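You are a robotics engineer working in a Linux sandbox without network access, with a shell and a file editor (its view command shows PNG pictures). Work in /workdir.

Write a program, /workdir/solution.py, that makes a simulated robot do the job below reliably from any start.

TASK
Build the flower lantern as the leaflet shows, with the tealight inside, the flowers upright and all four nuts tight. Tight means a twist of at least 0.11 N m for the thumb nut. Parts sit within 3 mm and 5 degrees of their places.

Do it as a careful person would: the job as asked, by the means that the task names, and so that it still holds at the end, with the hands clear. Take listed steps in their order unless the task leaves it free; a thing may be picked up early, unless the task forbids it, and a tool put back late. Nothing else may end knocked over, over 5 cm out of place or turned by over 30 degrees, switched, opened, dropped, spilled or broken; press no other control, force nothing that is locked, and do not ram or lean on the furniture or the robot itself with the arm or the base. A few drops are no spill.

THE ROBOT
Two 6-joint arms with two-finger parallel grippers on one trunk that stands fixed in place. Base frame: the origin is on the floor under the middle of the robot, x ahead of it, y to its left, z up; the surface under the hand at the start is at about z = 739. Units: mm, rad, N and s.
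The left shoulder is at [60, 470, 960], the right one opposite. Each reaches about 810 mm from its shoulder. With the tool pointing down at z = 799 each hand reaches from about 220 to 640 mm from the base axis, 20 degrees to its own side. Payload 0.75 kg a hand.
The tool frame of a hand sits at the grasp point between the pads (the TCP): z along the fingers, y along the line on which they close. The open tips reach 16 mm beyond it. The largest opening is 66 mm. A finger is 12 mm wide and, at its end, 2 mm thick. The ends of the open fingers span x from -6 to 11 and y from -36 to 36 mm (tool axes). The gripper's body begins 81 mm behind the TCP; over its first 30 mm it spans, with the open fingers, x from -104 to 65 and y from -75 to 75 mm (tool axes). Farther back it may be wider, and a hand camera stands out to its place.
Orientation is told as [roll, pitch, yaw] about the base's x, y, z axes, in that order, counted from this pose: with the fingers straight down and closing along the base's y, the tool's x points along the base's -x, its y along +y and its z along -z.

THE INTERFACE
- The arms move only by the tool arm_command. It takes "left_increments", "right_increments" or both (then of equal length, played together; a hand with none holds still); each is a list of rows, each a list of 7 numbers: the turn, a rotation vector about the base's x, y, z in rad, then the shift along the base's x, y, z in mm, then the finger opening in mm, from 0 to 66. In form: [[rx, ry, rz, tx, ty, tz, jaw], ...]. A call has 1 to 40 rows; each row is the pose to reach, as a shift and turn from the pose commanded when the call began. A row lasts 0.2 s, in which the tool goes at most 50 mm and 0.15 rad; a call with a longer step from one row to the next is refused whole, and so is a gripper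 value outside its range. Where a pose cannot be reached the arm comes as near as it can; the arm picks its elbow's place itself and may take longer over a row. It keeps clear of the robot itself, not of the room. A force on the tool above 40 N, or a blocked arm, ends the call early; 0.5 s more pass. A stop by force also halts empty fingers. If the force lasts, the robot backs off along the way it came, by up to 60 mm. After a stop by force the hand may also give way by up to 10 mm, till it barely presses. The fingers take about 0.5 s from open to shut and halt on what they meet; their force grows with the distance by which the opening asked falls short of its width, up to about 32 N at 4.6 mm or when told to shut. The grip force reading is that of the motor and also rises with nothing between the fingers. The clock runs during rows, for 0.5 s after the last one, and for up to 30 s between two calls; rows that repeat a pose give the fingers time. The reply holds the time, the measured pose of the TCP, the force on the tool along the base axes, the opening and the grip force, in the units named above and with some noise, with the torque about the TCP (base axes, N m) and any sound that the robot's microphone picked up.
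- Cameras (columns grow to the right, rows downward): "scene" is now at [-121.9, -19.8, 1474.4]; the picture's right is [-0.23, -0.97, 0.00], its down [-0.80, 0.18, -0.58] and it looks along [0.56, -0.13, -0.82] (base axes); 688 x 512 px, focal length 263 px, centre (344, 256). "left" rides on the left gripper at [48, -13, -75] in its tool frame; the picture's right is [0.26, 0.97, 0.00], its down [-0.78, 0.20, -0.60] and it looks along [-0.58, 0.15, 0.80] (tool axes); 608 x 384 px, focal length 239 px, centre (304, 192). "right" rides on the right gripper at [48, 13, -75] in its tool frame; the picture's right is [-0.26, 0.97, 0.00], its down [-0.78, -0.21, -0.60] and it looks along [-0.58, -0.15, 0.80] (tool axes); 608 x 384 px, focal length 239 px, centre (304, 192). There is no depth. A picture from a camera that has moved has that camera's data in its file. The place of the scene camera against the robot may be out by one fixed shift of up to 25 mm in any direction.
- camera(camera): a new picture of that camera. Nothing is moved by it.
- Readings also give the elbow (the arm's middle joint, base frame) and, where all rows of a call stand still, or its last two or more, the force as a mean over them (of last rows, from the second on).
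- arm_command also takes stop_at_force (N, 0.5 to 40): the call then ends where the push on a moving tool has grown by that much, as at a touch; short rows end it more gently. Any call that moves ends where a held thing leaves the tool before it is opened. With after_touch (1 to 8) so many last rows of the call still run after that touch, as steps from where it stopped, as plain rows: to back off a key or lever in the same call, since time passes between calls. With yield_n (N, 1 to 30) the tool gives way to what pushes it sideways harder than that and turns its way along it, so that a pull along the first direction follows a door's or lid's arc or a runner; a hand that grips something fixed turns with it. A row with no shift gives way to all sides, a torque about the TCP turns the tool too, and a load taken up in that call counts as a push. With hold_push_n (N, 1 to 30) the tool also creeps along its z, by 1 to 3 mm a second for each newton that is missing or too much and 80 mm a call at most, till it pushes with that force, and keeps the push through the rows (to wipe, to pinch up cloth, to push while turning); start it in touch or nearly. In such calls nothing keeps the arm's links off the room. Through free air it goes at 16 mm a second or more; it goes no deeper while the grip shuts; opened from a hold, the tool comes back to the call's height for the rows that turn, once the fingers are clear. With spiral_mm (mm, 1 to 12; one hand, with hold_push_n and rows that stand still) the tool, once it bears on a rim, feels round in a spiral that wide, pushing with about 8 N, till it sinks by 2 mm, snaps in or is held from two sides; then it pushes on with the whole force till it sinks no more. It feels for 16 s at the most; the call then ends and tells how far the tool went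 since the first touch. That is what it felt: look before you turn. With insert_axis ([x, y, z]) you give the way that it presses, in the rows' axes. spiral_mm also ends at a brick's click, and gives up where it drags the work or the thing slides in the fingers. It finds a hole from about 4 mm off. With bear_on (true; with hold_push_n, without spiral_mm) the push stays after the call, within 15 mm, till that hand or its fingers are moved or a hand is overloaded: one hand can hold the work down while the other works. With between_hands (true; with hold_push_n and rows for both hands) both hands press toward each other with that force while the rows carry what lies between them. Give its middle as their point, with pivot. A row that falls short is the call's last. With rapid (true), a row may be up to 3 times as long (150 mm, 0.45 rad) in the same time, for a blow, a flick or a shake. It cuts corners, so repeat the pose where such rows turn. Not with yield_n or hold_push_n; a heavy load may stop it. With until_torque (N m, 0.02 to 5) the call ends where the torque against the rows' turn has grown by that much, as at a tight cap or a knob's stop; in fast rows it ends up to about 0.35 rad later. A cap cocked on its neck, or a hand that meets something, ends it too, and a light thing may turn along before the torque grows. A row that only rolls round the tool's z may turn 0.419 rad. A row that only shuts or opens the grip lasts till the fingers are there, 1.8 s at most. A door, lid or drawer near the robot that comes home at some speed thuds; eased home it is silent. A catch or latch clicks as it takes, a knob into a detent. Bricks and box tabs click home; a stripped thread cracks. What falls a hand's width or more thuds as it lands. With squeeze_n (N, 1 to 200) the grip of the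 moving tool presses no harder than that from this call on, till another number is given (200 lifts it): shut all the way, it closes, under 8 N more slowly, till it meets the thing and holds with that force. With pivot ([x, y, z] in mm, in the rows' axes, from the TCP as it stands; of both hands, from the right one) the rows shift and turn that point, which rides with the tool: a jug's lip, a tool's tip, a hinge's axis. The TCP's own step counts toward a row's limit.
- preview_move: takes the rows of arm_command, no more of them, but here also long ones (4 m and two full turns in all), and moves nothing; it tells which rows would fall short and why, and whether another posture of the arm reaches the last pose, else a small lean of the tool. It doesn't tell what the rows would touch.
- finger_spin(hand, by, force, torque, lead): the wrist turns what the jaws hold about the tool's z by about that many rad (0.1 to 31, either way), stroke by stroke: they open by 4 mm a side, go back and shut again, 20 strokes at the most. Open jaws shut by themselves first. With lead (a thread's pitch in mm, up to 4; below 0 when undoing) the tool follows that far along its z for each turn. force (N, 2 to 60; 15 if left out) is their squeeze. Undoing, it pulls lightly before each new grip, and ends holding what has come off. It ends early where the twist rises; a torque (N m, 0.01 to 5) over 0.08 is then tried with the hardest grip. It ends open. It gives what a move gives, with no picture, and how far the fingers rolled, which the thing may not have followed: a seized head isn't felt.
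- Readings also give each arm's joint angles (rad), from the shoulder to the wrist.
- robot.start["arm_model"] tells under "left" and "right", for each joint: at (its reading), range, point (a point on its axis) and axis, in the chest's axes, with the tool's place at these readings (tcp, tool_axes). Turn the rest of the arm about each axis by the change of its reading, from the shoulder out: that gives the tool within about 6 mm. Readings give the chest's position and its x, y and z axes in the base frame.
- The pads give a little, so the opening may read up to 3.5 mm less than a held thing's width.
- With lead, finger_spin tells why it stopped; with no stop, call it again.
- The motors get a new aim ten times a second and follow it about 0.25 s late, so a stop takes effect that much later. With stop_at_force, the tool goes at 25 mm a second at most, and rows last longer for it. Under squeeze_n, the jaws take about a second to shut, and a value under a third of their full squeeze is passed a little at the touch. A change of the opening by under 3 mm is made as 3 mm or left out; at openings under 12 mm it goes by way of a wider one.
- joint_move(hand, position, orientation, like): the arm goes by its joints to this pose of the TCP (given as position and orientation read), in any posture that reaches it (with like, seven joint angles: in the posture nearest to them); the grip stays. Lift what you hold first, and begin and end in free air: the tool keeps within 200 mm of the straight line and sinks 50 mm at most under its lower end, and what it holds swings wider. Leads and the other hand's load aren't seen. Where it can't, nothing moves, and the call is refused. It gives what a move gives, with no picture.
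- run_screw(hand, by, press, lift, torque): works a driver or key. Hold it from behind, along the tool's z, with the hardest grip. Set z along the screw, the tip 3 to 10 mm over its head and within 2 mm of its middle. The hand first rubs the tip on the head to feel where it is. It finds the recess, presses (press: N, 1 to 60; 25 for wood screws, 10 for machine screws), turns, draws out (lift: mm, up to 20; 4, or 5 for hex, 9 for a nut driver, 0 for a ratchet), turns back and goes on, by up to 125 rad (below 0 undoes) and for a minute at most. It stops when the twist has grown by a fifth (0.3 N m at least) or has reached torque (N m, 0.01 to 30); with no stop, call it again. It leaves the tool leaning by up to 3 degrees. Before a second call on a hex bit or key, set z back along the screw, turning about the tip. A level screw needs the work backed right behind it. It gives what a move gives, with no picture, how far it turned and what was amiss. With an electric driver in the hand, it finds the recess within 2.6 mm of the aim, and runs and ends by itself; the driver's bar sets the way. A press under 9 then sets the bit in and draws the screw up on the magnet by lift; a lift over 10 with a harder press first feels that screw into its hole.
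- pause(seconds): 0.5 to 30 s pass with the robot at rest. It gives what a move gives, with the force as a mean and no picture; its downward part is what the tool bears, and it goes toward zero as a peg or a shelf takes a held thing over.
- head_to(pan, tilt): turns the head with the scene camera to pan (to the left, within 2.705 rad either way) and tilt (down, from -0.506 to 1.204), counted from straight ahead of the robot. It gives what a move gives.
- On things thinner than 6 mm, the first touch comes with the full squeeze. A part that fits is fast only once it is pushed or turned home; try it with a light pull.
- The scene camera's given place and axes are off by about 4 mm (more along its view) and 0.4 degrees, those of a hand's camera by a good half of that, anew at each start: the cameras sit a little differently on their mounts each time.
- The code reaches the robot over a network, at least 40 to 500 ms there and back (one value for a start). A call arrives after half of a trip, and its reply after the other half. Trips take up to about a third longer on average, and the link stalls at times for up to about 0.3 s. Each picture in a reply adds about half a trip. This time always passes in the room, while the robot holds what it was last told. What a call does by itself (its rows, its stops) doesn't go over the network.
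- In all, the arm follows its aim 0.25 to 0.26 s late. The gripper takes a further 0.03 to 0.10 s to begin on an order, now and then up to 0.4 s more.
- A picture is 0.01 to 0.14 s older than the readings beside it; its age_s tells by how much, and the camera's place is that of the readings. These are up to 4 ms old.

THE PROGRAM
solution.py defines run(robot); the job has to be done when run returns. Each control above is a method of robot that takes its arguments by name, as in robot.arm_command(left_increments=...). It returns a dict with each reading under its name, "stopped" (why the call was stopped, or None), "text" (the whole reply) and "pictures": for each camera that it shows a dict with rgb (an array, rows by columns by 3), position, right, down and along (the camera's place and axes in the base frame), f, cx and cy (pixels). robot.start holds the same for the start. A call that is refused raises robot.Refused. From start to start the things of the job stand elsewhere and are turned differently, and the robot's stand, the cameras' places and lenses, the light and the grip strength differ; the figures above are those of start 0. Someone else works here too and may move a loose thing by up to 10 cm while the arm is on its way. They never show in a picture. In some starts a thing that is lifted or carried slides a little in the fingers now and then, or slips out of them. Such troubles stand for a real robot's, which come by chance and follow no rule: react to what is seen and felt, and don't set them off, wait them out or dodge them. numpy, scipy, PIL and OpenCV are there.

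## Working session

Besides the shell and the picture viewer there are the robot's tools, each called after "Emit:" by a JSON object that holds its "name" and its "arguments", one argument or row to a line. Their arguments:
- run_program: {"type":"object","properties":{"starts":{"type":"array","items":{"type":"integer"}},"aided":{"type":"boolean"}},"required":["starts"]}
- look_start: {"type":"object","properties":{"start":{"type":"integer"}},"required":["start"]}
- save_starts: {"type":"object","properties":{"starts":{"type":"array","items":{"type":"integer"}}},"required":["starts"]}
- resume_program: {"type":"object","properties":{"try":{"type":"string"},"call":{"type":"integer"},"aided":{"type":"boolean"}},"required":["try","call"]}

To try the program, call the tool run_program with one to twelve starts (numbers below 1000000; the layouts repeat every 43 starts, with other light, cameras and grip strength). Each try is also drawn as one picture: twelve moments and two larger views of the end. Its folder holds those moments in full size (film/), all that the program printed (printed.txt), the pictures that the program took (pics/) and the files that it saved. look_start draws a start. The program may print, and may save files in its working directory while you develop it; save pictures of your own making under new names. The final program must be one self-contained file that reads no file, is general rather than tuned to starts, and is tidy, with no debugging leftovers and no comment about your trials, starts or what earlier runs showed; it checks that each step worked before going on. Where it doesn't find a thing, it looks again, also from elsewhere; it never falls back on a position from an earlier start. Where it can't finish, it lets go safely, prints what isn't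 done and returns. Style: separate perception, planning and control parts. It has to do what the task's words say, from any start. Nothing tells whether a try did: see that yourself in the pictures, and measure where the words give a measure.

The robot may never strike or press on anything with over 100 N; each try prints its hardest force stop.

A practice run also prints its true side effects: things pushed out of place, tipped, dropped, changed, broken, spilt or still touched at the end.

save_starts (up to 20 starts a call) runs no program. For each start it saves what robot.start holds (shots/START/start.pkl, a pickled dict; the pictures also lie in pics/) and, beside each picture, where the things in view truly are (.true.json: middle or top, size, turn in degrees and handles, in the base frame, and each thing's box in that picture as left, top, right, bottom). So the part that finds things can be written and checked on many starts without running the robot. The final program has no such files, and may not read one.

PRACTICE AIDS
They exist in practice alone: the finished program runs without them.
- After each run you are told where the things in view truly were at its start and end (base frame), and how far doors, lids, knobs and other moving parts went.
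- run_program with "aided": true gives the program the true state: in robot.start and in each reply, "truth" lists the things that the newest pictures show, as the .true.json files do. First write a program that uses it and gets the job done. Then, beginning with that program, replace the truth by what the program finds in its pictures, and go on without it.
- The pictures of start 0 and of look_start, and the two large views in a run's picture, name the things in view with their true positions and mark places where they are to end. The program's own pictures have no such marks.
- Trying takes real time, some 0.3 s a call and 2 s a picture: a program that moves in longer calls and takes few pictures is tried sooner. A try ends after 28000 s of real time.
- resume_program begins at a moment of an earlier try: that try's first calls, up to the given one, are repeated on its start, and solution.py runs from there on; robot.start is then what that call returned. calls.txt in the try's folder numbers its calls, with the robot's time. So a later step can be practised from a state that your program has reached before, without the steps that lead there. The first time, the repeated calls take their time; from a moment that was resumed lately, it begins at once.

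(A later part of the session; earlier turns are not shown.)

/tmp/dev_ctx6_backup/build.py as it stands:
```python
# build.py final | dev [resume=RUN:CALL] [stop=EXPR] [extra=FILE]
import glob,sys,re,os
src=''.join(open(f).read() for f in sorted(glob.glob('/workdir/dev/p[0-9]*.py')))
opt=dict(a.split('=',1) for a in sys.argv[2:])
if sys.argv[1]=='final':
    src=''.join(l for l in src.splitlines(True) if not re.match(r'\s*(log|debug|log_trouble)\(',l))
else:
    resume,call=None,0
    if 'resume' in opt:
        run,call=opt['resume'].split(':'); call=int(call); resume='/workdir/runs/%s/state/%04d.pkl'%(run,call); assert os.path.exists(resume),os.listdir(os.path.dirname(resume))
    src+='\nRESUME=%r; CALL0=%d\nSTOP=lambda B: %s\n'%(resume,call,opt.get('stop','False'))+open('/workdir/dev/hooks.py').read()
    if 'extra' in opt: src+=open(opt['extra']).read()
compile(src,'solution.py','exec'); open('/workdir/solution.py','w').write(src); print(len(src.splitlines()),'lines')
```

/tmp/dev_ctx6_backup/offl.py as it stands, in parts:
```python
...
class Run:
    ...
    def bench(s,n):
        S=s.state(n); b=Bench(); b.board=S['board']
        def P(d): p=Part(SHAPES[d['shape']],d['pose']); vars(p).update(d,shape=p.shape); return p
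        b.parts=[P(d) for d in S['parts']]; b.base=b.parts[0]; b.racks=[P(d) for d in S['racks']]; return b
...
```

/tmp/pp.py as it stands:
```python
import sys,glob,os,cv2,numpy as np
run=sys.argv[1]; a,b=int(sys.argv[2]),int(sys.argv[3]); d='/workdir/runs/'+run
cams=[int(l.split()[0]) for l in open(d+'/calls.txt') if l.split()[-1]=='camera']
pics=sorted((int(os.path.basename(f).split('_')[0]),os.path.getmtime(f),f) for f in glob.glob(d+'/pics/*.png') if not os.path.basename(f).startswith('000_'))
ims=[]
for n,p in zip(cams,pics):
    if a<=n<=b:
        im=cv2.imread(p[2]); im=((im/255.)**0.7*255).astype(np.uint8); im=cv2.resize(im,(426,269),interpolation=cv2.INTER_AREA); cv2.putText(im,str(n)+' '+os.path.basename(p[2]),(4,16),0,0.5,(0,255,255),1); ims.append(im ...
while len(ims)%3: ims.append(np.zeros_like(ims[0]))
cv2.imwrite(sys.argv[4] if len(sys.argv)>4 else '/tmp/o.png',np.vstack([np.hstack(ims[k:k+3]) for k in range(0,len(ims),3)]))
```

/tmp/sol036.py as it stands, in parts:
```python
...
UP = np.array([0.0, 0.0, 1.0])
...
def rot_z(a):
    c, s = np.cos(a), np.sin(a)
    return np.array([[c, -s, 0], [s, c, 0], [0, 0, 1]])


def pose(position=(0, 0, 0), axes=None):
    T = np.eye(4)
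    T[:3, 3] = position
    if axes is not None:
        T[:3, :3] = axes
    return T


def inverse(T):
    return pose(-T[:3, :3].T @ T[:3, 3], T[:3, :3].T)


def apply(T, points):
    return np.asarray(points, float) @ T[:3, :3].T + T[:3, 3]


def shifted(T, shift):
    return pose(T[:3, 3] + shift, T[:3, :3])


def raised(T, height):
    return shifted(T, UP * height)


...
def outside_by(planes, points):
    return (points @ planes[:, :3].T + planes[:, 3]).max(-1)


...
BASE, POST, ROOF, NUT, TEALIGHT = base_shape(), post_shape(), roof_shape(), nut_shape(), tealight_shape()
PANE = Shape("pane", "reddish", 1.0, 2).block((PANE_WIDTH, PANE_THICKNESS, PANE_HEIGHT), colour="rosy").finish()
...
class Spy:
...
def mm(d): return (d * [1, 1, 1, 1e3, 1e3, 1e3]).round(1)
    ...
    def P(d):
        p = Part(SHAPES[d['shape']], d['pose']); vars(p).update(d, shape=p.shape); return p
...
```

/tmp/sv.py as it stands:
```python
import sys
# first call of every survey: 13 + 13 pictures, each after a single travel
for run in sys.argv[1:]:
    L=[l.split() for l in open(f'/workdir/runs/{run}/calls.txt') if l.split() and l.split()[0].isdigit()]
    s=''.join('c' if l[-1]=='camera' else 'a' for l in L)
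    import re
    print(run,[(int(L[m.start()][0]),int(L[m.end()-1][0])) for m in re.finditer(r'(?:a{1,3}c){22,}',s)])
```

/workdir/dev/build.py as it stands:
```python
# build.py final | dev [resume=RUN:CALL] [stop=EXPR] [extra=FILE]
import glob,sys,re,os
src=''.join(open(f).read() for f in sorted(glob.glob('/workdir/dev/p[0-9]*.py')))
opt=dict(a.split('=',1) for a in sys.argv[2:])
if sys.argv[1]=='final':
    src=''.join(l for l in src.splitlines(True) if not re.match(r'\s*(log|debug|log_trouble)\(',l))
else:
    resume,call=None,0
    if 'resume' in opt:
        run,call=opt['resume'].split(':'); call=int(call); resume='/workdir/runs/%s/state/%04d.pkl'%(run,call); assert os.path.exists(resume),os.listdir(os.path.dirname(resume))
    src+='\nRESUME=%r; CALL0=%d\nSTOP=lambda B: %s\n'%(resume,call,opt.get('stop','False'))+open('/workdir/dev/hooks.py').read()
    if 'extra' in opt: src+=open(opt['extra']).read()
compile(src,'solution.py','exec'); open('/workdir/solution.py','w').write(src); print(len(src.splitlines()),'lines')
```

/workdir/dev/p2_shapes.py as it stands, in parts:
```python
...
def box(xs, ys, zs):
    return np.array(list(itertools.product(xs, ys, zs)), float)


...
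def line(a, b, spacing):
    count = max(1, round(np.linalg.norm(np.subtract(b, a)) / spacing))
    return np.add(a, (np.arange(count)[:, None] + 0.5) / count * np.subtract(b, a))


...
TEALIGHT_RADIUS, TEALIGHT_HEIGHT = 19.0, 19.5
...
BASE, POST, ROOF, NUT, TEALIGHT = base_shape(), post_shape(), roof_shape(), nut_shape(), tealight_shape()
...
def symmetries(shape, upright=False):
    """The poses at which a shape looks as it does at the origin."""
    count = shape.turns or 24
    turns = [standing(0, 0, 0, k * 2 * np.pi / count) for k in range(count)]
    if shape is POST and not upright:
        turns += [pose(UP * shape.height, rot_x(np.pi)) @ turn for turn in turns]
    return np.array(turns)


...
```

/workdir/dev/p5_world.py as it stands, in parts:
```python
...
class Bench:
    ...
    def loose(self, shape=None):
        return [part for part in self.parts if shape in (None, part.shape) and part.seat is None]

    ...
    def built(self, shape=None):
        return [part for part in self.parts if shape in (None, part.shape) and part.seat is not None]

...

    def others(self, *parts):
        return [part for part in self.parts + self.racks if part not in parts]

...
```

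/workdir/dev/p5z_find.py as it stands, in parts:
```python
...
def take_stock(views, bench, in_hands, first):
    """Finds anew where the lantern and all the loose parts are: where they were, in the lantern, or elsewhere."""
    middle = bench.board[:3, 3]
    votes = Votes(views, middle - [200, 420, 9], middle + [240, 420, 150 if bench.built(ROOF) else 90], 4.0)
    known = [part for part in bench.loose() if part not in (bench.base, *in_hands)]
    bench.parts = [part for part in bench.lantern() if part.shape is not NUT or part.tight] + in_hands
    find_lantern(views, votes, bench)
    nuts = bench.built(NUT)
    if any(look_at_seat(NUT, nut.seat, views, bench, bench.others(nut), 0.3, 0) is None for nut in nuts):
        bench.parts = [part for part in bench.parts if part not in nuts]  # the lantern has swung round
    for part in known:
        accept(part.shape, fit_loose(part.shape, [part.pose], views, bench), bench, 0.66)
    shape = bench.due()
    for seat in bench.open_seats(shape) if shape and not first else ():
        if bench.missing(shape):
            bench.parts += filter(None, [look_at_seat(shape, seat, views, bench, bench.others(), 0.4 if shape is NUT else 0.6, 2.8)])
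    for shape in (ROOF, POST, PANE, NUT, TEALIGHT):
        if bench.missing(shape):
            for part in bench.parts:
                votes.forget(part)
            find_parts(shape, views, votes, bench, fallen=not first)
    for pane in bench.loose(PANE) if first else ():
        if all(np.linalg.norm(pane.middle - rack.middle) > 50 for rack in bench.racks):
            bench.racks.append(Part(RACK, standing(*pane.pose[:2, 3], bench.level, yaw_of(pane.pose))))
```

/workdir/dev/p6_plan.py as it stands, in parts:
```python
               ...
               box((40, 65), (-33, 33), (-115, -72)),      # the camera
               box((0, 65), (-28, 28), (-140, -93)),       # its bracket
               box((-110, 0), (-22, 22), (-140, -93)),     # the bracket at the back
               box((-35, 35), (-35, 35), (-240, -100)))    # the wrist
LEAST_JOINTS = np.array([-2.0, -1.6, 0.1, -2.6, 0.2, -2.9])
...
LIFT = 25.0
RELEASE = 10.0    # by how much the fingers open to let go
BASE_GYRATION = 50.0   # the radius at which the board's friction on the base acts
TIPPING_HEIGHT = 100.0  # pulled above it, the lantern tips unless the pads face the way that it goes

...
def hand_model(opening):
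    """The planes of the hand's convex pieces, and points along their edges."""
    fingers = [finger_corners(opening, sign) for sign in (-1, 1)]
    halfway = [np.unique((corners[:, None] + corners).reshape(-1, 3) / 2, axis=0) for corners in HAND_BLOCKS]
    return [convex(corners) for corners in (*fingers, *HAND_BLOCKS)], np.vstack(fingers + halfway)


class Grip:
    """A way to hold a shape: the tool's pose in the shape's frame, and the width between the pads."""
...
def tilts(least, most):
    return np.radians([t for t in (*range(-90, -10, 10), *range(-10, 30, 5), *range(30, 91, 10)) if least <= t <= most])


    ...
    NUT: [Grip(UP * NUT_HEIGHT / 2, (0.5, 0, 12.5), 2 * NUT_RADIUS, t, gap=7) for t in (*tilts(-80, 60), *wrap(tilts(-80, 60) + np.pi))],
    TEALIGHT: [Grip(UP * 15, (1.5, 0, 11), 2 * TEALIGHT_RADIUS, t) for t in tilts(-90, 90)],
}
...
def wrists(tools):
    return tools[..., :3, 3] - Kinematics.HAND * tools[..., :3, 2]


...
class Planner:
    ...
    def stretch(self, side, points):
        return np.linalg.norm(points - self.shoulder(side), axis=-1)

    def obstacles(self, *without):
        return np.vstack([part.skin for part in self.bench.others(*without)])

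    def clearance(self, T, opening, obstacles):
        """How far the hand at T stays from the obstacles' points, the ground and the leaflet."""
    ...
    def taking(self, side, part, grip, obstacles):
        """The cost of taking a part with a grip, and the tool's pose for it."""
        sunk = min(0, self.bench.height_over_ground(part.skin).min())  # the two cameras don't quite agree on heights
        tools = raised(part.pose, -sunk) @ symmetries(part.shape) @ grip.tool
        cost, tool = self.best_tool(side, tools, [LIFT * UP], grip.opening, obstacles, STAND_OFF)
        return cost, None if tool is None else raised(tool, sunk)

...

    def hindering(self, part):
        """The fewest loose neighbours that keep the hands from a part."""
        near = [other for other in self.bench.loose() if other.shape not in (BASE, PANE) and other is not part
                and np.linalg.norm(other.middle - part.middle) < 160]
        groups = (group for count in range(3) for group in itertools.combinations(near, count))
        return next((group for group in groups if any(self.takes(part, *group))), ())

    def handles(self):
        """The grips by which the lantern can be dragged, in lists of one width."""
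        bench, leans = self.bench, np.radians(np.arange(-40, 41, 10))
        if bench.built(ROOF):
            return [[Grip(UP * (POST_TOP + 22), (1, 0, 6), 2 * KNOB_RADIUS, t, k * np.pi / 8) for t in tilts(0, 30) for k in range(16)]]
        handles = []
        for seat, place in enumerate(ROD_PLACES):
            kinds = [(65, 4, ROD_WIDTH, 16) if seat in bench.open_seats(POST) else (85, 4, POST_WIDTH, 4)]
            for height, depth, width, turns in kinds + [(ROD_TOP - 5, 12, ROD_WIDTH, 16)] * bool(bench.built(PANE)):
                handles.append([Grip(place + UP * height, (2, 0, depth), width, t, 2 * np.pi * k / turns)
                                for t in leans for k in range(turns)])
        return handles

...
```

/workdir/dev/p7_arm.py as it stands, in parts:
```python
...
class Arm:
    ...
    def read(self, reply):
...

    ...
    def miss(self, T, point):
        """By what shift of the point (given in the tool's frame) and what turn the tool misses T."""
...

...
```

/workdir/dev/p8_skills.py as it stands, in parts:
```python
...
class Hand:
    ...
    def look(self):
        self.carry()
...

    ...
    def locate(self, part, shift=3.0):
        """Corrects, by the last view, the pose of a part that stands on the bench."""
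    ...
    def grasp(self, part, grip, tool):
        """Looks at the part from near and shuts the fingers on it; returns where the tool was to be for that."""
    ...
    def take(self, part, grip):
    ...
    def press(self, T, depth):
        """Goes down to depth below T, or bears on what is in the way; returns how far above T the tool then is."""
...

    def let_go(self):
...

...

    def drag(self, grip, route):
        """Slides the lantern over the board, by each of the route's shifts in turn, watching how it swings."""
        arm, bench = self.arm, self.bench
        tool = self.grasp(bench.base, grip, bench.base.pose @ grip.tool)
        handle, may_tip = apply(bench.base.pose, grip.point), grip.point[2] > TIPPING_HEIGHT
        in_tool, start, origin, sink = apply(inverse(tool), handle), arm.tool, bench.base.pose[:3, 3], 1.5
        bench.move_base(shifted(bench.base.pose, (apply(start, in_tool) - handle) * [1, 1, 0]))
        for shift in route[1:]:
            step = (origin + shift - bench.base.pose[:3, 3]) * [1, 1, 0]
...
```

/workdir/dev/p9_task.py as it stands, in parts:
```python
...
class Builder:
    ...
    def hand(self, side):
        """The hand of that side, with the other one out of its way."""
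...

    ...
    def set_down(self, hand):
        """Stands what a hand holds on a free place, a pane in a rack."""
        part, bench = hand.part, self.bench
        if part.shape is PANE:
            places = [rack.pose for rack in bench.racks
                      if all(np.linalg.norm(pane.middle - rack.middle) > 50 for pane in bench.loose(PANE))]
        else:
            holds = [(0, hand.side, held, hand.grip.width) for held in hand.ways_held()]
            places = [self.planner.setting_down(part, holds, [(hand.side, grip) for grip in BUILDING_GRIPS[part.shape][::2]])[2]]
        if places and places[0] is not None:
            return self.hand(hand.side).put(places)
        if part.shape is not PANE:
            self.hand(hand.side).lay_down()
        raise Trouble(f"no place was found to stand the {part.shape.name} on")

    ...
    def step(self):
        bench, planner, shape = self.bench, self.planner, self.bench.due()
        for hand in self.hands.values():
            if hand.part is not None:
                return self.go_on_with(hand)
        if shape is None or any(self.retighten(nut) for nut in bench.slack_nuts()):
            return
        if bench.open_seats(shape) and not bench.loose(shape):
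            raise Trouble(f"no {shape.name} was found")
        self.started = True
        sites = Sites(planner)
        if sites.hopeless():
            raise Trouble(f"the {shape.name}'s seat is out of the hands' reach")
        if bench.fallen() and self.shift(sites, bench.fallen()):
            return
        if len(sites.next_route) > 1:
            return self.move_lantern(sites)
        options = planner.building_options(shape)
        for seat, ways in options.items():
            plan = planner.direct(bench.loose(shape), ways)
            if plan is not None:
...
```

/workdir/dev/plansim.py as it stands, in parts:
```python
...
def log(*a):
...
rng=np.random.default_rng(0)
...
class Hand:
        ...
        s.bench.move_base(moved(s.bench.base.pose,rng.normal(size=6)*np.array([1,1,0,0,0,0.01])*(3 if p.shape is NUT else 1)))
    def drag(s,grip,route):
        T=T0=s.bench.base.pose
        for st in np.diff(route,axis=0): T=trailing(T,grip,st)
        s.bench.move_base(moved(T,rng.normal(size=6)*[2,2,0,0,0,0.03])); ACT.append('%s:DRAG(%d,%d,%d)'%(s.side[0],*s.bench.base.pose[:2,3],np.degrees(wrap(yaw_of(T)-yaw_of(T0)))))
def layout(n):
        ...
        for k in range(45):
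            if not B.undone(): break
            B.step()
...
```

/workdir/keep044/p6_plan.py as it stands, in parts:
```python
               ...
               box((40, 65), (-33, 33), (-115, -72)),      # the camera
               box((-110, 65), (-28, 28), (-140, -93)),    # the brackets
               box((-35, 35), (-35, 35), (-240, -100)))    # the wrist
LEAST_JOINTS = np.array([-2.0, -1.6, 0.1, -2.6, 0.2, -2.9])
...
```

```bash
cd /workdir; export OMP_NUM_THREADS=1 OPENBLAS_NUM_THREADS=1; cat > /tmp/l28c.py <<'E'
import sys; sys.argv=['x']; __name__='m'
exec(open('/workdir/dev/plansim.py').read())
for slide in (25,35):
    B=layout(28); b=B.bench; P=B.planner
    tl=b.loose(TEALIGHT)[0]
    for p in b.loose(PANE): p.pose=shifted(p.pose,(-slide,0,0))
    obst=P.obstacles(tl); obst=obst[np.linalg.norm(obst-tl.middle,axis=1)<300]
    def clear(T,op):
        solids,corners=hand_model(round(op)); pts=apply(inverse(T),obst)
        return np.array([outside_by(pl,pts).min() for pl in solids])
    res=[]
    for t in np.radians(np.arange(-90,91,5)):
      g=Grip(UP*15,(1.5,0,11),38,t)
      for yaw in np.radians(np.arange(0,360,5)):
        T=tl.pose@pose(axes=rot_z(yaw))@g.tool; s=P.stretch('right',wrists(T))
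        if s<598 and T[2,2]<-0.45: c=clear(T,56); res.append((c.min().round(1),round(s),round(np.degrees(t),1),round(np.degrees(yaw),1),c.round(1).tolist(),round(P.clearance(T,56,obst),1)))
    res.sort(key=lambda r:-r[0]); print(slide)
    for r in res[:12]: print('  ',r)
E
timeout 500 python3 /tmp/l28c.py | sed 's/np.float64//g'
```

```text
25
   ((7.1), 596, (65.0), (70.0), [63.4, 14.5, 7.1, 7.1, 7.3, 38.8, 17.2], (-12.3))
   ((4.5), 596, (50.0), (45.0), [57.4, 23.3, 17.9, 4.5, 8.7, 48.2, 16.9], (4.5))
   ((1.1), 594, (-55.0), (185.0), [17.5, 21.3, 12.5, 67.2, 37.5, 1.1, 9.6], (1.1))
   ((0.9), 596, (60.0), (65.0), [63.6, 12.8, 0.9, 4.6, 7.7, 41.2, 16.1], (-6.4))
   ((0.7), 581, (-60.0), (185.0), [11.4, 14.8, 3.9, 66.7, 28.9, 0.7, 4.7], (0.7))
   ((0.6), 586, (70.0), (70.0), [56.4, 12.2, 7.1, 0.6, 6.2, 34.5, 8.8], (-30.1))
   ((0.2), 584, (65.0), (65.0), [57.0, 10.6, 0.2, 1.6, 4.5, 35.2, 11.7], (-3.6))
   ((-1.2), 586, (60.0), (60.0), [58.2, 11.3, -1.0, -1.2, 1.8, 37.8, 13.2], (-1.2))
   ((-1.4), 592, (55.0), (55.0), [59.4, 12.8, 9.7, -1.4, -0.4, 37.8, 23.8], (-1.4))
   ((-2.2), 580, (55.0), (45.0), [47.7, 19.5, 15.0, 0.2, -2.2, 40.0, 11.9], (-2.2))
   ((-2.2), 574, (70.0), (65.0), [50.2, 8.7, 0.2, -2.2, 0.7, 28.8, 6.3], (-20.3))
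   ((-2.6), 593, (50.0), (40.0), [55.9, 18.6, 13.0, -2.6, 7.4, 49.8, 16.3], (-2.6))
35
   ((7.6), 596, (50.0), (45.0), [60.4, 29.1, 17.8, 7.6, 16.4, 55.9, 20.9], (7.6))
   ((7.6), 596, (65.0), (70.0), [63.4, 21.3, 11.1, 7.6, 14.3, 46.3, 24.7], (-12.3))
   ((6.7), 596, (60.0), (65.0), [63.6, 20.4, 6.7, 12.0, 14.9, 48.5, 22.4], (-6.4))
   ((5.4), 586, (60.0), (60.0), [58.2, 17.8, 5.4, 6.4, 9.4, 45.4, 19.6], (2.1))
   ((5.3), 580, (55.0), (45.0), [55.5, 27.3, 16.2, 5.3, 5.3, 47.6, 14.2], (5.3))
   ((4.4), 585, (55.0), (50.0), [58.7, 23.8, 19.8, 4.4, 4.4, 44.8, 21.3], (4.4))
   ((4.1), 592, (55.0), (55.0), [59.4, 19.8, 16.5, 4.1, 6.8, 44.9, 28.2], (4.1))
   ((4.0), 584, (65.0), (65.0), [57.0, 18.3, 4.0, 7.8, 11.0, 41.1, 18.3], (-3.6))
   ((1.5), 593, (50.0), (40.0), [55.9, 24.3, 12.9, 1.5, 9.5, 52.9, 23.5], (1.5))
   ((1.1), 594, (-55.0), (185.0), [27.3, 31.0, 21.4, 67.2, 46.4, 1.1, 11.4], (1.1))
   ((1.0), 574, (70.0), (65.0), [50.2, 16.3, 3.6, 1.0, 6.6, 35.4, 12.1], (-20.3))
   ((0.7), 581, (-60.0), (185.0), [19.6, 23.0, 12.5, 66.7, 37.5, 0.7, 4.9], (0.7))
```

```bash
cd /workdir; export OMP_NUM_THREADS=1 OPENBLAS_NUM_THREADS=1; python3 - <<'E'
from dev.sub import sub
sub('p6_plan.py',"""               box((0, 65), (-28, 28), (-140, -93)),       # its bracket
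               box((-110, 0), (-22, 22), (-140, -93)),     # the bracket at the back
""","""               box((-110, 65), (-28, 28), (-140, -93)),    # the brackets
""")
sub('p2_shapes.py',"count = shape.turns or 24","count = shape.turns or (72 if shape is TEALIGHT else 24)")
sub('p6_plan.py',"2 * TEALIGHT_RADIUS, t) for t in tilts(-90, 90)]","2 * TEALIGHT_RADIUS, t) for t in np.radians(range(-90, 91, 5))]")
sub('p6_plan.py',"""RELEASE = 10.0    # by how much the fingers open to let go
""","""RELEASE = 10.0    # by how much the fingers open to let go
PANE_SLIDE = 38.0  # how far off its middle a rack still holds a pane
""")
sub('p6_plan.py','''    def hindering(self, part):
        """The fewest loose neighbours that keep the hands from a part."""
        near = [other for other in self.bench.loose() if other.shape not in (BASE, PANE) and other is not part
                and np.linalg.norm(other.middle - part.middle) < 160]
        groups = (group for count in range(3) for group in itertools.combinations(near, count))
        return next((group for group in groups if any(self.takes(part, *group))), ())
''','''    def neighbours(self, part):
        """The loose parts near one, the nearest first."""
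        gaps = {other: np.linalg.norm(other.middle - part.middle) for other in self.bench.loose() if other.shape is not BASE}
        return [other for other in sorted(gaps, key=gaps.get) if other is not part and gaps[other] < 160]

    def hindering(self, part):
        """The fewest loose neighbours, other than panes, that keep the hands from a part."""
        near = [other for other in self.neighbours(part) if other.shape is not PANE]
        groups = (group for count in range(3) for group in itertools.combinations(near, count))
        return next((group for group in groups if any(self.takes(part, *group))), ())

    def sliding(self, part):
        """The (side, grip, pane, shift) to slide a pane along its rack, if panes keep the hands from a part; else None."""
        near = self.neighbours(part)
        if any(self.takes(part)) or self.hindering(part) or not any(self.takes(part, *near)):
            return None
        for pane in (other for other in near if other.shape is PANE):
            rack = min(self.bench.racks, key=lambda rack: np.linalg.norm(rack.middle - pane.middle))
            away = rack.pose[:3, 0] * np.sign(rack.pose[:3, 0] @ (rack.middle - part.middle))
            left, takes = PANE_SLIDE - away @ (pane.middle - rack.middle), list(self.takes(pane))
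            if left > 6 and takes:
                return (*min(takes, key=lambda take: take[0])[1:], pane, left * away)
''')
sub('p8_skills.py','''    def drag(self, grip, route):''','''    def slide(self, grip, pane, shift):
        """Slides a pane along its rack, just off the board."""
        arm = self.arm
        self.grasp(pane, grip, self.planner.taking(self.side, pane, grip, self.planner.obstacles(pane))[1])
        start, end = arm.tool, shifted(arm.tool, shift)
        arm.line(raised(start, 3), 20, bearing=True)
        arm.line(raised(end, 3), 30, bearing=True)
        log("   slid", mm(arm.miss(end, (0, 0, 0))), arm.force)
        self.press(end, 3)
        pane.pose = shifted(pane.pose, (arm.tool - start)[:3, 3] * [1, 1, 0])
        self.let_go()
        self.look()
        self.locate(pane, 4.0)

    def drag(self, grip, route):''')
sub('p9_task.py',"""        self.started = True
""","""        self.started = True
        for side, *slide in filter(None, map(planner.sliding, bench.loose(shape))):
            return self.hand(side).slide(*slide)
""")
sub('p9_task.py',"np.linalg.norm(pane.middle - rack.middle) > 50 for pane","np.linalg.norm(pane.middle - rack.middle) > 60 for pane")
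s=open('dev/plansim.py').read()
s=s.replace("    def drag(s,grip,route):","    def slide(s,grip,pane,shift): pane.pose=shifted(pane.pose,shift+np.r_[rng.normal()*1.5,0,0]); ACT.append('%s:SLIDE(%d)'%(s.side[0],pane.pose[1,3]))\n    def drag(s,grip,route):")
open('dev/plansim.py','w').write(s)
E
grep -n "def fit_racked" -A14 dev/p4_fit.py; timeout 550 python3 dev/plansim.py 28 28 35 0
```

```text
143:def fit_racked(guess, shift, views, others):
144-    """Fits a pane that stands on its edge in a rack, where it may lean either way."""
145-    own = np.kron(np.eye(2), levelled(guess)[:3, :3])
146-    spread = own @ spread_of([shift, shift / 2, 0.7], [0.025, 0.003, 0.015]) @ own.T
147-    guesses = [levelled(guess) @ pose(axes=rot_x(lean)) for lean in (0.075, -0.075, 0)]
148-    return max((fit_shape(PANE, T, spread, views, others) for T in guesses), key=lambda fit: fit.support)
149-
150-
151-def fit_nut_on_rod(guess, views, others):
152-    """Fits a nut on its rod, which the last stroke may have drawn aside."""
153-    best = Fit(guess)
154-    for shift in np.vstack([np.zeros(3), 4.5 * ring_directions(6)]):
155-        fit = fit_shape(NUT, shifted(guess, shift), spread_of([1.5, 1.5, 1], [0.002, 0.002, 1e-4]), views, others)
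156-        best = max(best, fit, key=lambda fit: fit.support)
157-        if best.support > 0.6:
28 (475,30) (525,30) r:SLIDE(-90) r:SLIDE(-146) r:SLIDE(-202) l:nut(5,5) r:DRAG(405,12,-39) r:tea(39,55) T PPPP F F F l:DRAG(526,275,0) l:roo(0,0) l:DRAG(482,235,26) l:DRAG(439,194,5) l:DRAG(478,233,1) l:DRAG(440,192,0) !!!! no place for the lantern lets the hands build in the pane
      (507.19 -90.00 750.40 yaw 0.00 tilt 0.00) takes 10 alone 10 rough [('r', -30), ('r', 30)] UNDONE 37s
28 (475,30) (525,30) r:SLIDE(-90) r:SLIDE(-146) r:SLIDE(-202) l:nut(5,5) r:DRAG(402,7,-39) r:tea(39,55) T PPPP F F F l:roo(0,0) l:DRAG(402,131,-3) l:DRAG(441,170,0) l:DRAG(405,212,0) l:DRAG(446,172,0) l:DRAG(405,210,0) !!!! no place for the lantern lets the hands build in the pane
      (505.90 -90.00 750.40 yaw 0.00 tilt 0.00) takes 10 alone 10 rough [('r', -30), ('r', 30)] UNDONE 36s
35 (425,30) (478,129) r:SLIDE(-90) r:tea(37,65) T PPPP l:roo(0,0) r:nut(0,0) l:DRAG(339,-37,0) FFFF R N N N r:nut(30,-30) N   45s
0 (375,-120) (366,-72) r:tea(13,35) T PPPP FFFF R N N N r:nut(20,-20) N   25s
```

```bash
cd /workdir; export OMP_NUM_THREADS=1 OPENBLAS_NUM_THREADS=1; python3 - <<'E'
from dev.sub import sub
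s=open('dev/p6_plan.py').read()
a=s.index("    def sliding(self, part):"); b=s.index("    def handles(self):")
s=s[:a]+'''    def sliding(self, pane, hemmed_in=None):
        """The (side, grip, pane, shift) that slides a pane along its rack, away from a part or else to the middle;
        None if it is there or can't be slid."""
        for rack in self.bench.racks_of(pane):
            along = rack.pose[:3, 0]
            goal = 0 if hemmed_in is None else PANE_SLIDE * np.sign(along @ (rack.middle - hemmed_in.middle))
            left = goal - along @ (pane.middle - rack.middle)
            takes = list(self.takes(pane)) if abs(left) > 12 else []
            if takes:
                return (*min(takes, key=lambda take: take[0])[1:], pane, left * along)

    def next_slide(self):
        """Panes that keep the hands from the tealight are slid away from it, and back once it is built in."""
        slides = map(self.sliding, self.bench.loose(PANE) if self.bench.built(TEALIGHT) else ())
        for part in self.bench.loose(TEALIGHT):
            near = self.neighbours(part)
            if not any(self.takes(part)) and not self.hindering(part) and any(self.takes(part, *near)):
                slides = (self.sliding(other, part) for other in near if other.shape is PANE)
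        return next(filter(None, slides), None)

'''+s[b:]
open('dev/p6_plan.py','w').write(s)
sub('p9_task.py',"""        for side, *slide in filter(None, map(planner.sliding, bench.loose(shape))):
            return self.hand(side).slide(*slide)
""","""        slide = planner.next_slide()
        if slide:
            return self.hand(slide[0]).slide(*slide[1:])
""")
sub('p9_task.py',"""            places = [rack.pose for rack in bench.racks
                      if all(np.linalg.norm(pane.middle - rack.middle) > 60 for pane in bench.loose(PANE))]
""","""            places = [rack.pose for rack in bench.racks if not any(rack in bench.racks_of(pane) for pane in bench.loose(PANE))]
""")
sub('p5_world.py','''    def others(self, *parts):''','''    def racks_of(self, pane):
        """The rack in which a pane stands, in a list, or none."""
        return [rack for rack in self.racks if (abs(apply(inverse(rack.pose), pane.pose[:3, 3])) < [55, 12, 12]).all()]

    def others(self, *parts):''')
sub('p5z_find.py',"        if all(np.linalg.norm(pane.middle - rack.middle) > 50 for rack in bench.racks):","        if not bench.racks_of(pane):")
E
timeout 550 python3 dev/plansim.py 28 28 28 35 35
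```

```text
28 (475,30) (525,30) r:SLIDE(-90) r:SLIDE(-146) r:SLIDE(-202) l:nut(5,5) r:DRAG(405,12,-39) r:tea(39,55) T r:SLIDE(-90) r:SLIDE(-146) r:SLIDE(-202) PPPP r:DRAG(406,-102,0) FFFF R N N l:nut(0,0) N l:nut(40,-40) N   35s
28 (475,30) (525,30) r:SLIDE(-90) r:SLIDE(-146) r:SLIDE(-202) l:nut(5,5) r:DRAG(403,12,-39) r:tea(39,55) T r:SLIDE(-90) r:SLIDE(-146) r:SLIDE(-202) PPPP r:DRAG(400,-85,0) FFFF R r:DRAG(423,-124,0) N N l:nut(0,0) N l:nut(40,-40) N   32s
28 (475,30) (525,30) r:SLIDE(-90) r:SLIDE(-146) r:SLIDE(-202) l:nut(5,5) r:DRAG(402,12,-39) r:tea(39,55) T r:SLIDE(-90) r:SLIDE(-146) r:SLIDE(-202) PPPP r:DRAG(398,-109,0) FFFF R N N l:nut(0,0) N l:nut(40,-40) N   32s
35 (425,30) (478,129) r:SLIDE(-90) r:tea(37,65) T r:SLIDE(-90) PPPP l:roo(0,0) r:nut(0,0) r:nut(0,0) l:DRAG(357,-51,0) FFFF R N N N N   32s
35 (425,30) (478,129) r:SLIDE(-90) r:tea(37,-65) T r:SLIDE(-90) PPPP l:roo(0,0) r:nut(0,0) l:DRAG(339,-46,0) FFFF R N N N r:nut(20,-20) N   38s
```

```bash
cd /workdir; export OMP_NUM_THREADS=1 OPENBLAS_NUM_THREADS=1; sed 's/if not B.undone(): break/if B.bench.built(TEALIGHT): break/; s/,.UNDONE. if B.undone() else ..//' dev/plansim.py > /tmp/ps_t.py; timeout 560 python3 /tmp/ps_t.py
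```

```text
0 (375,-120) (366,-72) r:tea(13,35) T  8s
1 (475,-20) (424,1) l:pos(15,15) l:tea(25,50) T  14s
2 (425,-20) (462,-32) l:DRAG(342,30,26) r:tea(11,-30) T  12s
3 (375,-20) (307,-18) l:tea(20,20) T  8s
4 (525,-20) (565,-43) l:roo(5,5) r:DRAG(447,-21,-45) T  6s
5 (475,-20) (501,-24) r:roo(20,20) r:nut(0,0) l:DRAG(398,34,-3) T  15s
6 (475,80) (525,80) l:roo(0,0) l:DRAG(407,98,39) T  8s
7 (425,30) (454,101) T  4s
8 (475,80) (525,80) r:nut(20,-20) l:DRAG(424,138,5) l:tea(20,20) T  14s
9 (475,-20) (525,-20) r:nut(0,0) r:nut(0,0) l:DRAG(403,20,18) l:tea(35,35) T  22s
10 (475,80) (510,63) l:DRAG(469,141,-10) T  4s
11 (475,-70) (525,-70) r:nut(0,0) r:nut(5,-5) r:DRAG(405,-129,-8) l:tea(24,45) T  17s
12 (475,30) (451,27) r:tea(10,10) T  11s
13 (525,-70) (575,-70) l:roo(0,0) r:nut(0,0) r:DRAG(455,-52,-45) T  10s
14 (425,30) (369,18) T  4s
15 (375,-70) (425,-70) l:roo(0,0) r:DRAG(304,-7,8) T  10s
16 (425,30) (357,-24) T  4s
17 (475,-20) (494,-40) l:DRAG(395,39,-17) T  9s
18 (425,30) (475,30) r:nut(0,0) r:DRAG(353,-3,-18) T  13s
19 (425,-70) (435,-98) r:DRAG(353,0,6) T  6s
20 (425,-20) (427,-33) r:nut(12,-50) r:DRAG(350,-52,3) T  9s
21 (375,-20) (425,-20) r:nut(0,0) r:nut(0,0) r:DRAG(303,-40,-39) T  12s
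22 (425,-70) (475,-70) l:roo(0,0) l:tea(0,0) T  12s
23 (375,-20) (425,-20) l:DRAG(324,-1,35) r:tea(8,-25) T  12s
24 (425,30) (460,-2) l:nut(0,0) r:DRAG(337,-20,-8) l:tea(13,35) T  16s
25 (475,80) (526,44) l:DRAG(468,121,-8) T  4s
26 (425,30) (475,30) l:DRAG(456,49,0) T  4s
27 (425,30) (475,30) r:nut(0,0) l:DRAG(357,66,18) T  12s
28 (475,30) (525,30) r:SLIDE(-90) r:SLIDE(-146) r:SLIDE(-202) l:nut(5,5) r:DRAG(404,9,-39) r:tea(39,55) T  16s
29 (475,80) (525,80) l:roo(0,0) r:nut(10,-10) l:DRAG(407,97,39) T  8s
30 (475,-20) (469,-30) T  2s
31 (475,-70) (503,-81) T  2s
32 (425,-20) (475,-20) l:roo(10,10) l:DRAG(355,19,18) T  9s
33 (375,-20) (358,-49) r:DRAG(300,-9,-8) T  8s
34 (475,-20) (525,-20) r:roo(15,15) l:nut(40,-40) l:DRAG(404,62,2) l:pos(15,15) l:tea(20,20) T  40s
35 (425,30) (478,129) r:SLIDE(-90) r:tea(37,65) T  8s
36 (475,-20) (525,-20) r:roo(25,25) l:DRAG(404,58,2) T  7s
37 (475,80) (502,82) T  2s
38 (425,-70) (446,-92) r:nut(0,0) r:DRAG(346,-49,5) l:tea(20,20) T  16s
39 (375,-20) (425,-20) r:tea(13,-35) T  6s
40 (425,30) (475,30) l:nut(0,0) r:DRAG(352,-9,-18) T  12s
41 (425,30) (475,30) r:nut(0,0) r:DRAG(353,-10,-18) l:tea(34,-60) T  19s
42 (475,-70) (513,-101) l:roo(5,5) r:DRAG(392,-18,-6) T  9s
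```

```bash
cd /workdir; export OMP_NUM_THREADS=1 OPENBLAS_NUM_THREADS=1; timeout 500 python3 dev/smoke.py 28 2>&1 | tail -8; python3 dev/build.py final; python3 dev/lint.py; mkdir -p keep049; cp dev/p[0-9]*.py solution.py keep049/
```

```text
28 [] calls 577 sim 1070 37s
2626 lines
unused local match total
unused local step_costs row
```

Emit:
{"name": "run_program", "arguments": {
  "starts": [326,327,328,329]
}}

```text
start 326: the program ran to its end; ended at 2202 s after 1380 calls; force stops 0; side effects: none; picture: runs/049_start326/film.png
truly, at the start (base frame, mm): lantern base middle [526.0, 44.0, 810.0], turned 7.0 degrees; battery tealight middle [337.0, 112.0, 768.0], turned -56.0 degrees; lantern roof middle [406.0, 280.0, 771.0], turned -82.0 degrees; grooved post middle [575.0, 355.0, 796.0], turned -90.0 degrees; flower pane middle [545.0, -40.0, 793.0], turned 0.0 degrees; grooved post middle [575.0, 283.0, 796.0], turned -90.0 degrees; flower pane middle [545.0, -96.0, 793.0], turned 0.0 degrees; grooved post middle [500.0, 355.0, 796.0], turned -90.0 degrees; flower pane middle [545.0, -152.0, 793.0], turned 0.0 degrees; grooved post middle [500.0, 283.0, 796.0], turned -90.0 degrees; flower pane middle [545.0, -208.0, 793.0], turned 0.0 degrees; thumb nut middle [340.0, -116.0, 756.0], turned 32.0 degrees; thumb nut middle [364.0, -14.0, 756.0], turned -17.0 degrees; thumb nut middle [607.0, -218.0, 757.0], turned -135.0 degrees; thumb nut middle [351.0, -210.0, 756.0], turned -1.0 degrees; lantern making board middle [475.0, 80.0, 752.0], turned -90.0 degrees
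truly, at the end (base frame, mm): lantern base middle [398.0, -97.0, 809.0], turned 16.0 degrees; battery tealight middle [398.0, -97.0, 788.0], turned 20.0 degrees; lantern roof middle [406.0, 280.0, 771.0], turned -82.0 degrees; grooved post middle [447.0, -124.0, 810.0], turned -162.0 degrees; flower pane middle [594.0, -135.0, 760.0], turned 83.0 degrees; grooved post middle [370.0, -146.0, 810.0], turned -166.0 degrees; flower pane middle [388.0, -58.0, 812.0], turned 16.0 degrees; grooved post middle [426.0, -47.0, 810.0], turned -74.0 degrees; flower pane middle [436.0, -86.0, 812.0], turned 106.0 degrees; grooved post middle [348.0, -69.0, 810.0], turned -163.0 degrees; flower pane middle [341.0, -95.0, 803.0], turned 1.0 degrees; thumb nut middle [370.0, -280.0, 745.0], turned -58.0 degrees; thumb nut middle [414.0, -220.0, 756.0], turned -107.0 degrees; thumb nut middle [606.0, -219.0, 757.0], turned -135.0 degrees; thumb nut middle [490.0, -219.0, 756.0], turned 28.0 degrees; large blue mat middle [405.0, -410.0, 740.0], turned 174.0 degrees
Trouble: the pane doesn't go home.
Trouble: the lantern is not where it was.
Trouble: the pane jams.
Trouble: the pane jams.
Trouble: the pane jams.
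Trouble: the pane jams.
Trouble: the pane jams.
Trouble: the right arm was stopped: stopped in row 15 (right hand): the held thing left the tool; the commanded pose is now the measured one.
Trouble: no pane was found.
Not done: 2 x pane not built in, 1 x roof not built in, 4 x nut not built in.

start 327: the program ran to its end; ended at 1350 s after 815 calls; force stops 0; side effects: none; picture: runs/049_start327/film.png
truly, at the start (base frame, mm): lantern base middle [475.0, 30.0, 810.0], turned -90.0 degrees; battery tealight middle [330.0, 9.0, 768.0], turned -120.0 degrees; lantern roof middle [353.0, 200.0, 771.0], turned -90.0 degrees; grooved post middle [525.0, 305.0, 796.0], turned -90.0 degrees; flower pane middle [495.0, -90.0, 793.0], turned 0.0 degrees; grooved post middle [525.0, 233.0, 796.0], turned -90.0 degrees; flower pane middle [495.0, -146.0, 793.0], turned 0.0 degrees; grooved post middle [450.0, 305.0, 796.0], turned -90.0 degrees; flower pane middle [495.0, -202.0, 793.0], turned 0.0 degrees; grooved post middle [450.0, 233.0, 796.0], turned -90.0 degrees; flower pane middle [495.0, -258.0, 793.0], turned 0.0 degrees; thumb nut middle [290.0, -256.0, 756.0], turned -63.0 degrees; thumb nut middle [452.0, -300.0, 750.0], turned -147.0 degrees; thumb nut middle [302.0, -209.0, 756.0], turned 127.0 degrees; lantern making board middle [425.0, 30.0, 752.0], turned -90.0 degrees; grey silicone mat middle [529.0, 47.0, 741.0], turned 180.0 degrees
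truly, at the end (base frame, mm): lantern base middle [340.0, -76.0, 809.0], turned -92.0 degrees; lantern roof middle [340.0, -76.0, 877.0], turned -92.0 degrees; grooved post middle [299.0, -114.0, 810.0], turned 178.0 degrees; flower pane middle [301.0, -74.0, 812.0], turned 88.0 degrees; grooved post middle [379.0, -117.0, 810.0], turned -3.0 degrees; flower pane middle [339.0, -116.0, 812.0], turned -2.0 degrees; grooved post middle [302.0, -35.0, 810.0], turned -92.0 degrees; thumb nut middle [381.0, -37.0, 868.0], turned 51.0 degrees; thumb nut middle [298.0, -114.0, 868.0], turned 144.0 degrees; thumb nut middle [301.0, -35.0, 868.0], turned -32.0 degrees; thumb nut middle [378.0, -117.0, 868.0], turned -47.0 degrees; large blue mat middle [355.0, -460.0, 740.0], turned 174.0 degrees; bag of wadding middle [424.0, -699.0, 775.0]; grey parts tray middle [110.0, -620.0, 645.0], turned 180.0 degrees
Trouble: the nut is not where it was.
The lantern is built.

start 328: the program ran to its end; ended at 1186 s after 832 calls; force stops 0; side effects: none; picture: runs/049_start328/film.png
truly, at the start (base frame, mm): lantern base middle [475.0, 30.0, 810.0], turned -90.0 degrees; battery tealight middle [546.0, 184.0, 769.0], turned -118.0 degrees; lantern roof middle [307.0, 291.0, 771.0], turned -116.0 degrees; grooved post middle [525.0, 305.0, 796.0], turned -90.0 degrees; flower pane middle [495.0, -90.0, 793.0], turned 0.0 degrees; grooved post middle [525.0, 233.0, 796.0], turned -90.0 degrees; flower pane middle [495.0, -146.0, 793.0], turned 0.0 degrees; grooved post middle [450.0, 305.0, 796.0], turned -90.0 degrees; flower pane middle [495.0, -202.0, 793.0], turned 0.0 degrees; grooved post middle [450.0, 233.0, 796.0], turned -90.0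 degrees; flower pane middle [495.0, -258.0, 793.0], turned 0.0 degrees; thumb nut middle [454.0, -61.0, 756.0], turned 111.0 degrees; thumb nut middle [332.0, 12.0, 756.0], turned -172.0 degrees; thumb nut middle [400.0, -187.0, 756.0], turned -166.0 degrees; thumb nut middle [314.0, -167.0, 756.0], turned -50.0 degrees; lantern making board middle [425.0, 30.0, 752.0], turned -90.0 degrees
truly, at the end (base frame, mm): lantern base middle [346.0, -24.0, 809.0], turned -104.0 degrees; lantern roof middle [346.0, -24.0, 877.0], turned 167.0 degrees; grooved post middle [298.0, -53.0, 810.0], turned 166.0 degrees; flower pane middle [308.0, -15.0, 812.0], turned 76.0 degrees; grooved post middle [317.0, 24.0, 810.0], turned 167.0 degrees; thumb nut middle [394.0, 6.0, 868.0], turned -14.0 degrees; thumb nut middle [297.0, -53.0, 868.0], turned -67.0 degrees; thumb nut middle [375.0, -72.0, 868.0], turned -33.0 degrees; thumb nut middle [316.0, 25.0, 868.0], turned 112.0 degrees; large blue mat middle [355.0, -460.0, 740.0], turned 174.0 degrees; bag of wadding middle [424.0, -699.0, 775.0]; grey parts tray middle [110.0, -620.0, 645.0], turned 180.0 degrees
The lantern is built.

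start 329: the program ran to its end; ended at 1550 s after 994 calls; force stops 0; side effects: none; picture: runs/049_start329/film.png
truly, at the start (base frame, mm): lantern base middle [525.0, 30.0, 810.0], turned -90.0 degrees; battery tealight middle [634.0, -105.0, 767.0], turned 33.0 degrees; lantern roof middle [359.0, 224.0, 771.0], turned 171.0 degrees; grooved post middle [575.0, 305.0, 796.0], turned -90.0 degrees; flower pane middle [545.0, -90.0, 793.0], turned 0.0 degrees; grooved post middle [575.0, 233.0, 796.0], turned -90.0 degrees; flower pane middle [545.0, -146.0, 793.0], turned 0.0 degrees; grooved post middle [500.0, 305.0, 796.0], turned -90.0 degrees; flower pane middle [545.0, -202.0, 793.0], turned 0.0 degrees; grooved post middle [500.0, 233.0, 796.0], turned -90.0 degrees; flower pane middle [545.0, -258.0, 793.0], turned 0.0 degrees; thumb nut middle [362.0, -16.0, 756.0], turned 162.0 degrees; thumb nut middle [477.0, -284.0, 756.0], turned -77.0 degrees; thumb nut middle [362.0, -269.0, 756.0], turned -84.0 degrees; bag of wadding middle [474.0, -699.0, 775.0]; large blue mat middle [405.0, -460.0, 740.0], turned 174.0 degrees
truly, at the end (base frame, mm): lantern base middle [379.0, -118.0, 809.0], turned -63.0 degrees; lantern roof middle [379.0, -118.0, 877.0], turned -154.0 degrees; grooved post middle [433.0, -136.0, 810.0], turned -153.0 degrees; flower pane middle [398.0, -154.0, 812.0], turned 27.0 degrees; grooved post middle [362.0, -172.0, 810.0], turned -151.0 degrees; flower pane middle [362.0, -83.0, 812.0], turned 27.0 degrees; grooved post middle [397.0, -64.0, 810.0], turned -153.0 degrees; flower pane middle [344.0, -137.0, 812.0], turned 117.0 degrees; grooved post middle [325.0, -101.0, 809.0], turned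 -155.0 degrees; thumb nut middle [433.0, -136.0, 868.0], turned -63.0 degrees; thumb nut middle [361.0, -172.0, 868.0], turned 168.0 degrees; thumb nut middle [396.0, -64.0, 868.0], turned 134.0 degrees; thumb nut middle [325.0, -101.0, 867.0], turned 138.0 degrees; large blue mat middle [405.0, -460.0, 740.0], turned 174.0 degrees; bag of wadding middle [474.0, -699.0, 775.0]; grey parts tray middle [160.0, -620.0, 645.0], turned 180.0 degrees
The lantern is built.
```

```bash
cd /workdir; python3 /tmp/sv.py 049_start326; grep -c . runs/049_start326/calls.txt
```

```text
049_start326 [(7, 64), (372, 435), (449, 560), (615, 732), (792, 909), (915, 1029), (1041, 1158), (1164, 1256), (1263, 1371)]
1380
```

View /workdir/runs/049_start326/film.png

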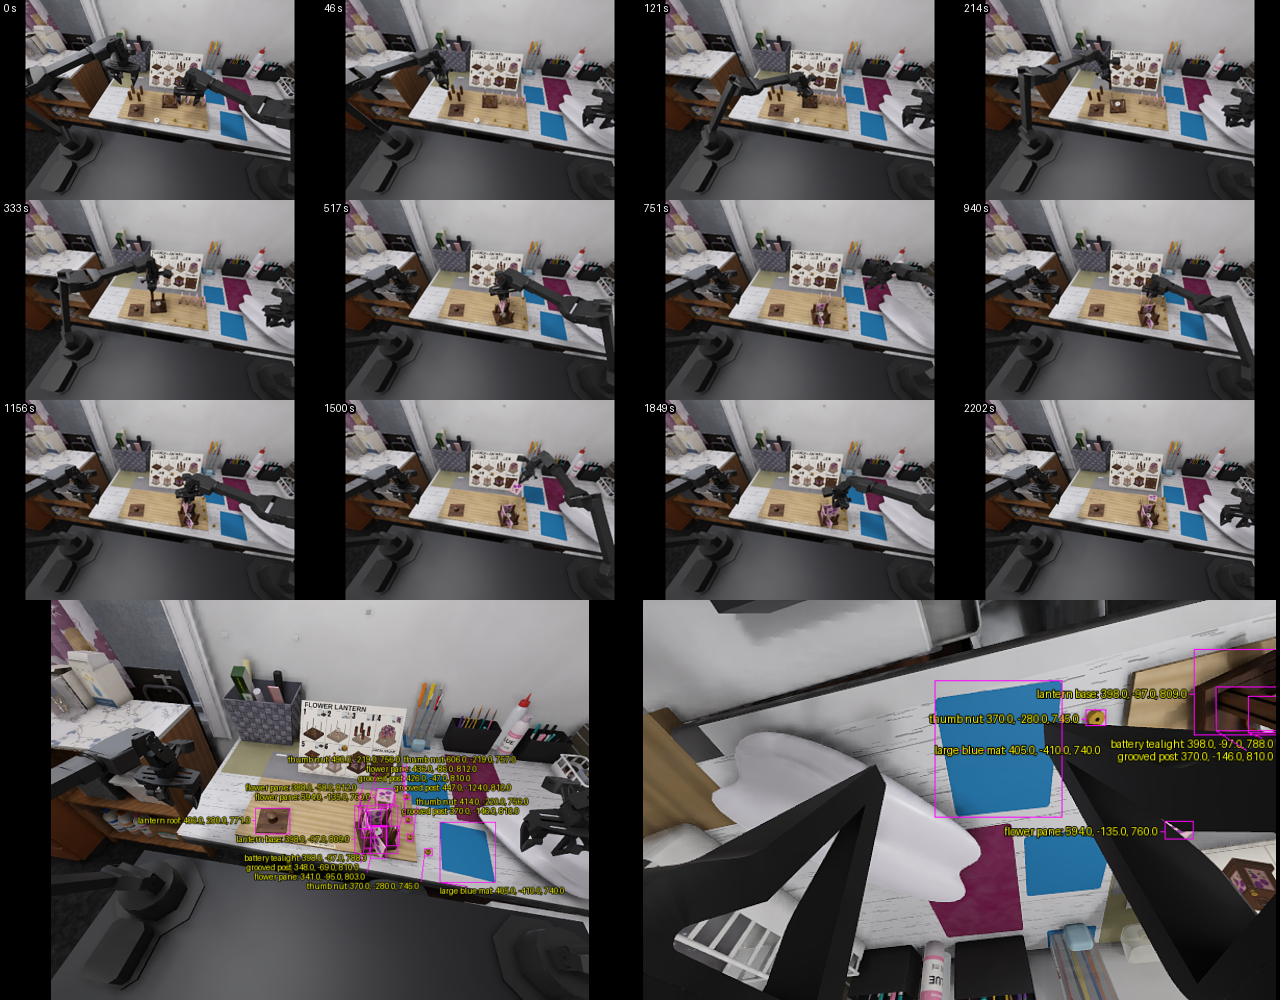

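```bash
cd /workdir; sed -n '335,376p;432,452p' runs/049_start326/calls.txt | awk '{printf "%s %s %s; ",$1,$2,substr($4,1,3)}'; python3 /tmp/pp.py 049_start326 335 372 /tmp/a.png;  python3 /tmp/pp.py 049_start326 430 449 /tmp/b.png
```

```text
335 503.6 arm; 336 505.1 arm; 337 506.0 arm; 338 507.0 arm; 339 507.9 arm; 340 508.8 arm; 341 509.7 arm; 342 510.8 arm; 343 511.0 cam; 344 512.9 arm; 345 513.1 cam; 346 516.9 arm; 347 517.1 cam; 348 519.3 arm; 349 520.8 arm; 350 521.0 cam; 351 523.4 arm; 352 525.4 arm; 353 527.2 arm; 354 528.4 arm; 355 528.5 cam; 356 531.6 arm; 357 532.5 arm; 358 534.0 arm; 359 534.2 cam; 360 537.1 arm; 361 538.9 arm; 362 541.0 arm; 363 544.9 arm; 364 547.0 arm; 365 551.1 arm; 366 553.0 arm; 367 557.1 arm; 368 559.1 arm; 369 560.0 arm; 370 560.9 arm; 371 561.8 arm; 372 564.3 arm; 373 567.8 arm; 374 569.8 arm; 375 570.0 cam; 376 571.8 arm; 432 668.8 cam; 433 670.9 arm; 434 672.6 arm; 435 672.7 cam; 436 675.4 arm; 437 677.3 arm; 438 679.4 arm; 439 681.6 arm; 440 683.3 arm; 441 686.4 arm; 442 687.3 arm; 443 688.4 arm; 444 690.3 arm; 445 690.5 cam; 446 691.6 arm; 447 692.6 arm; 448 693.5 arm; 449 694.4 arm; 450 700.8 arm; 451 702.7 arm; 452 702.9 cam; 
```

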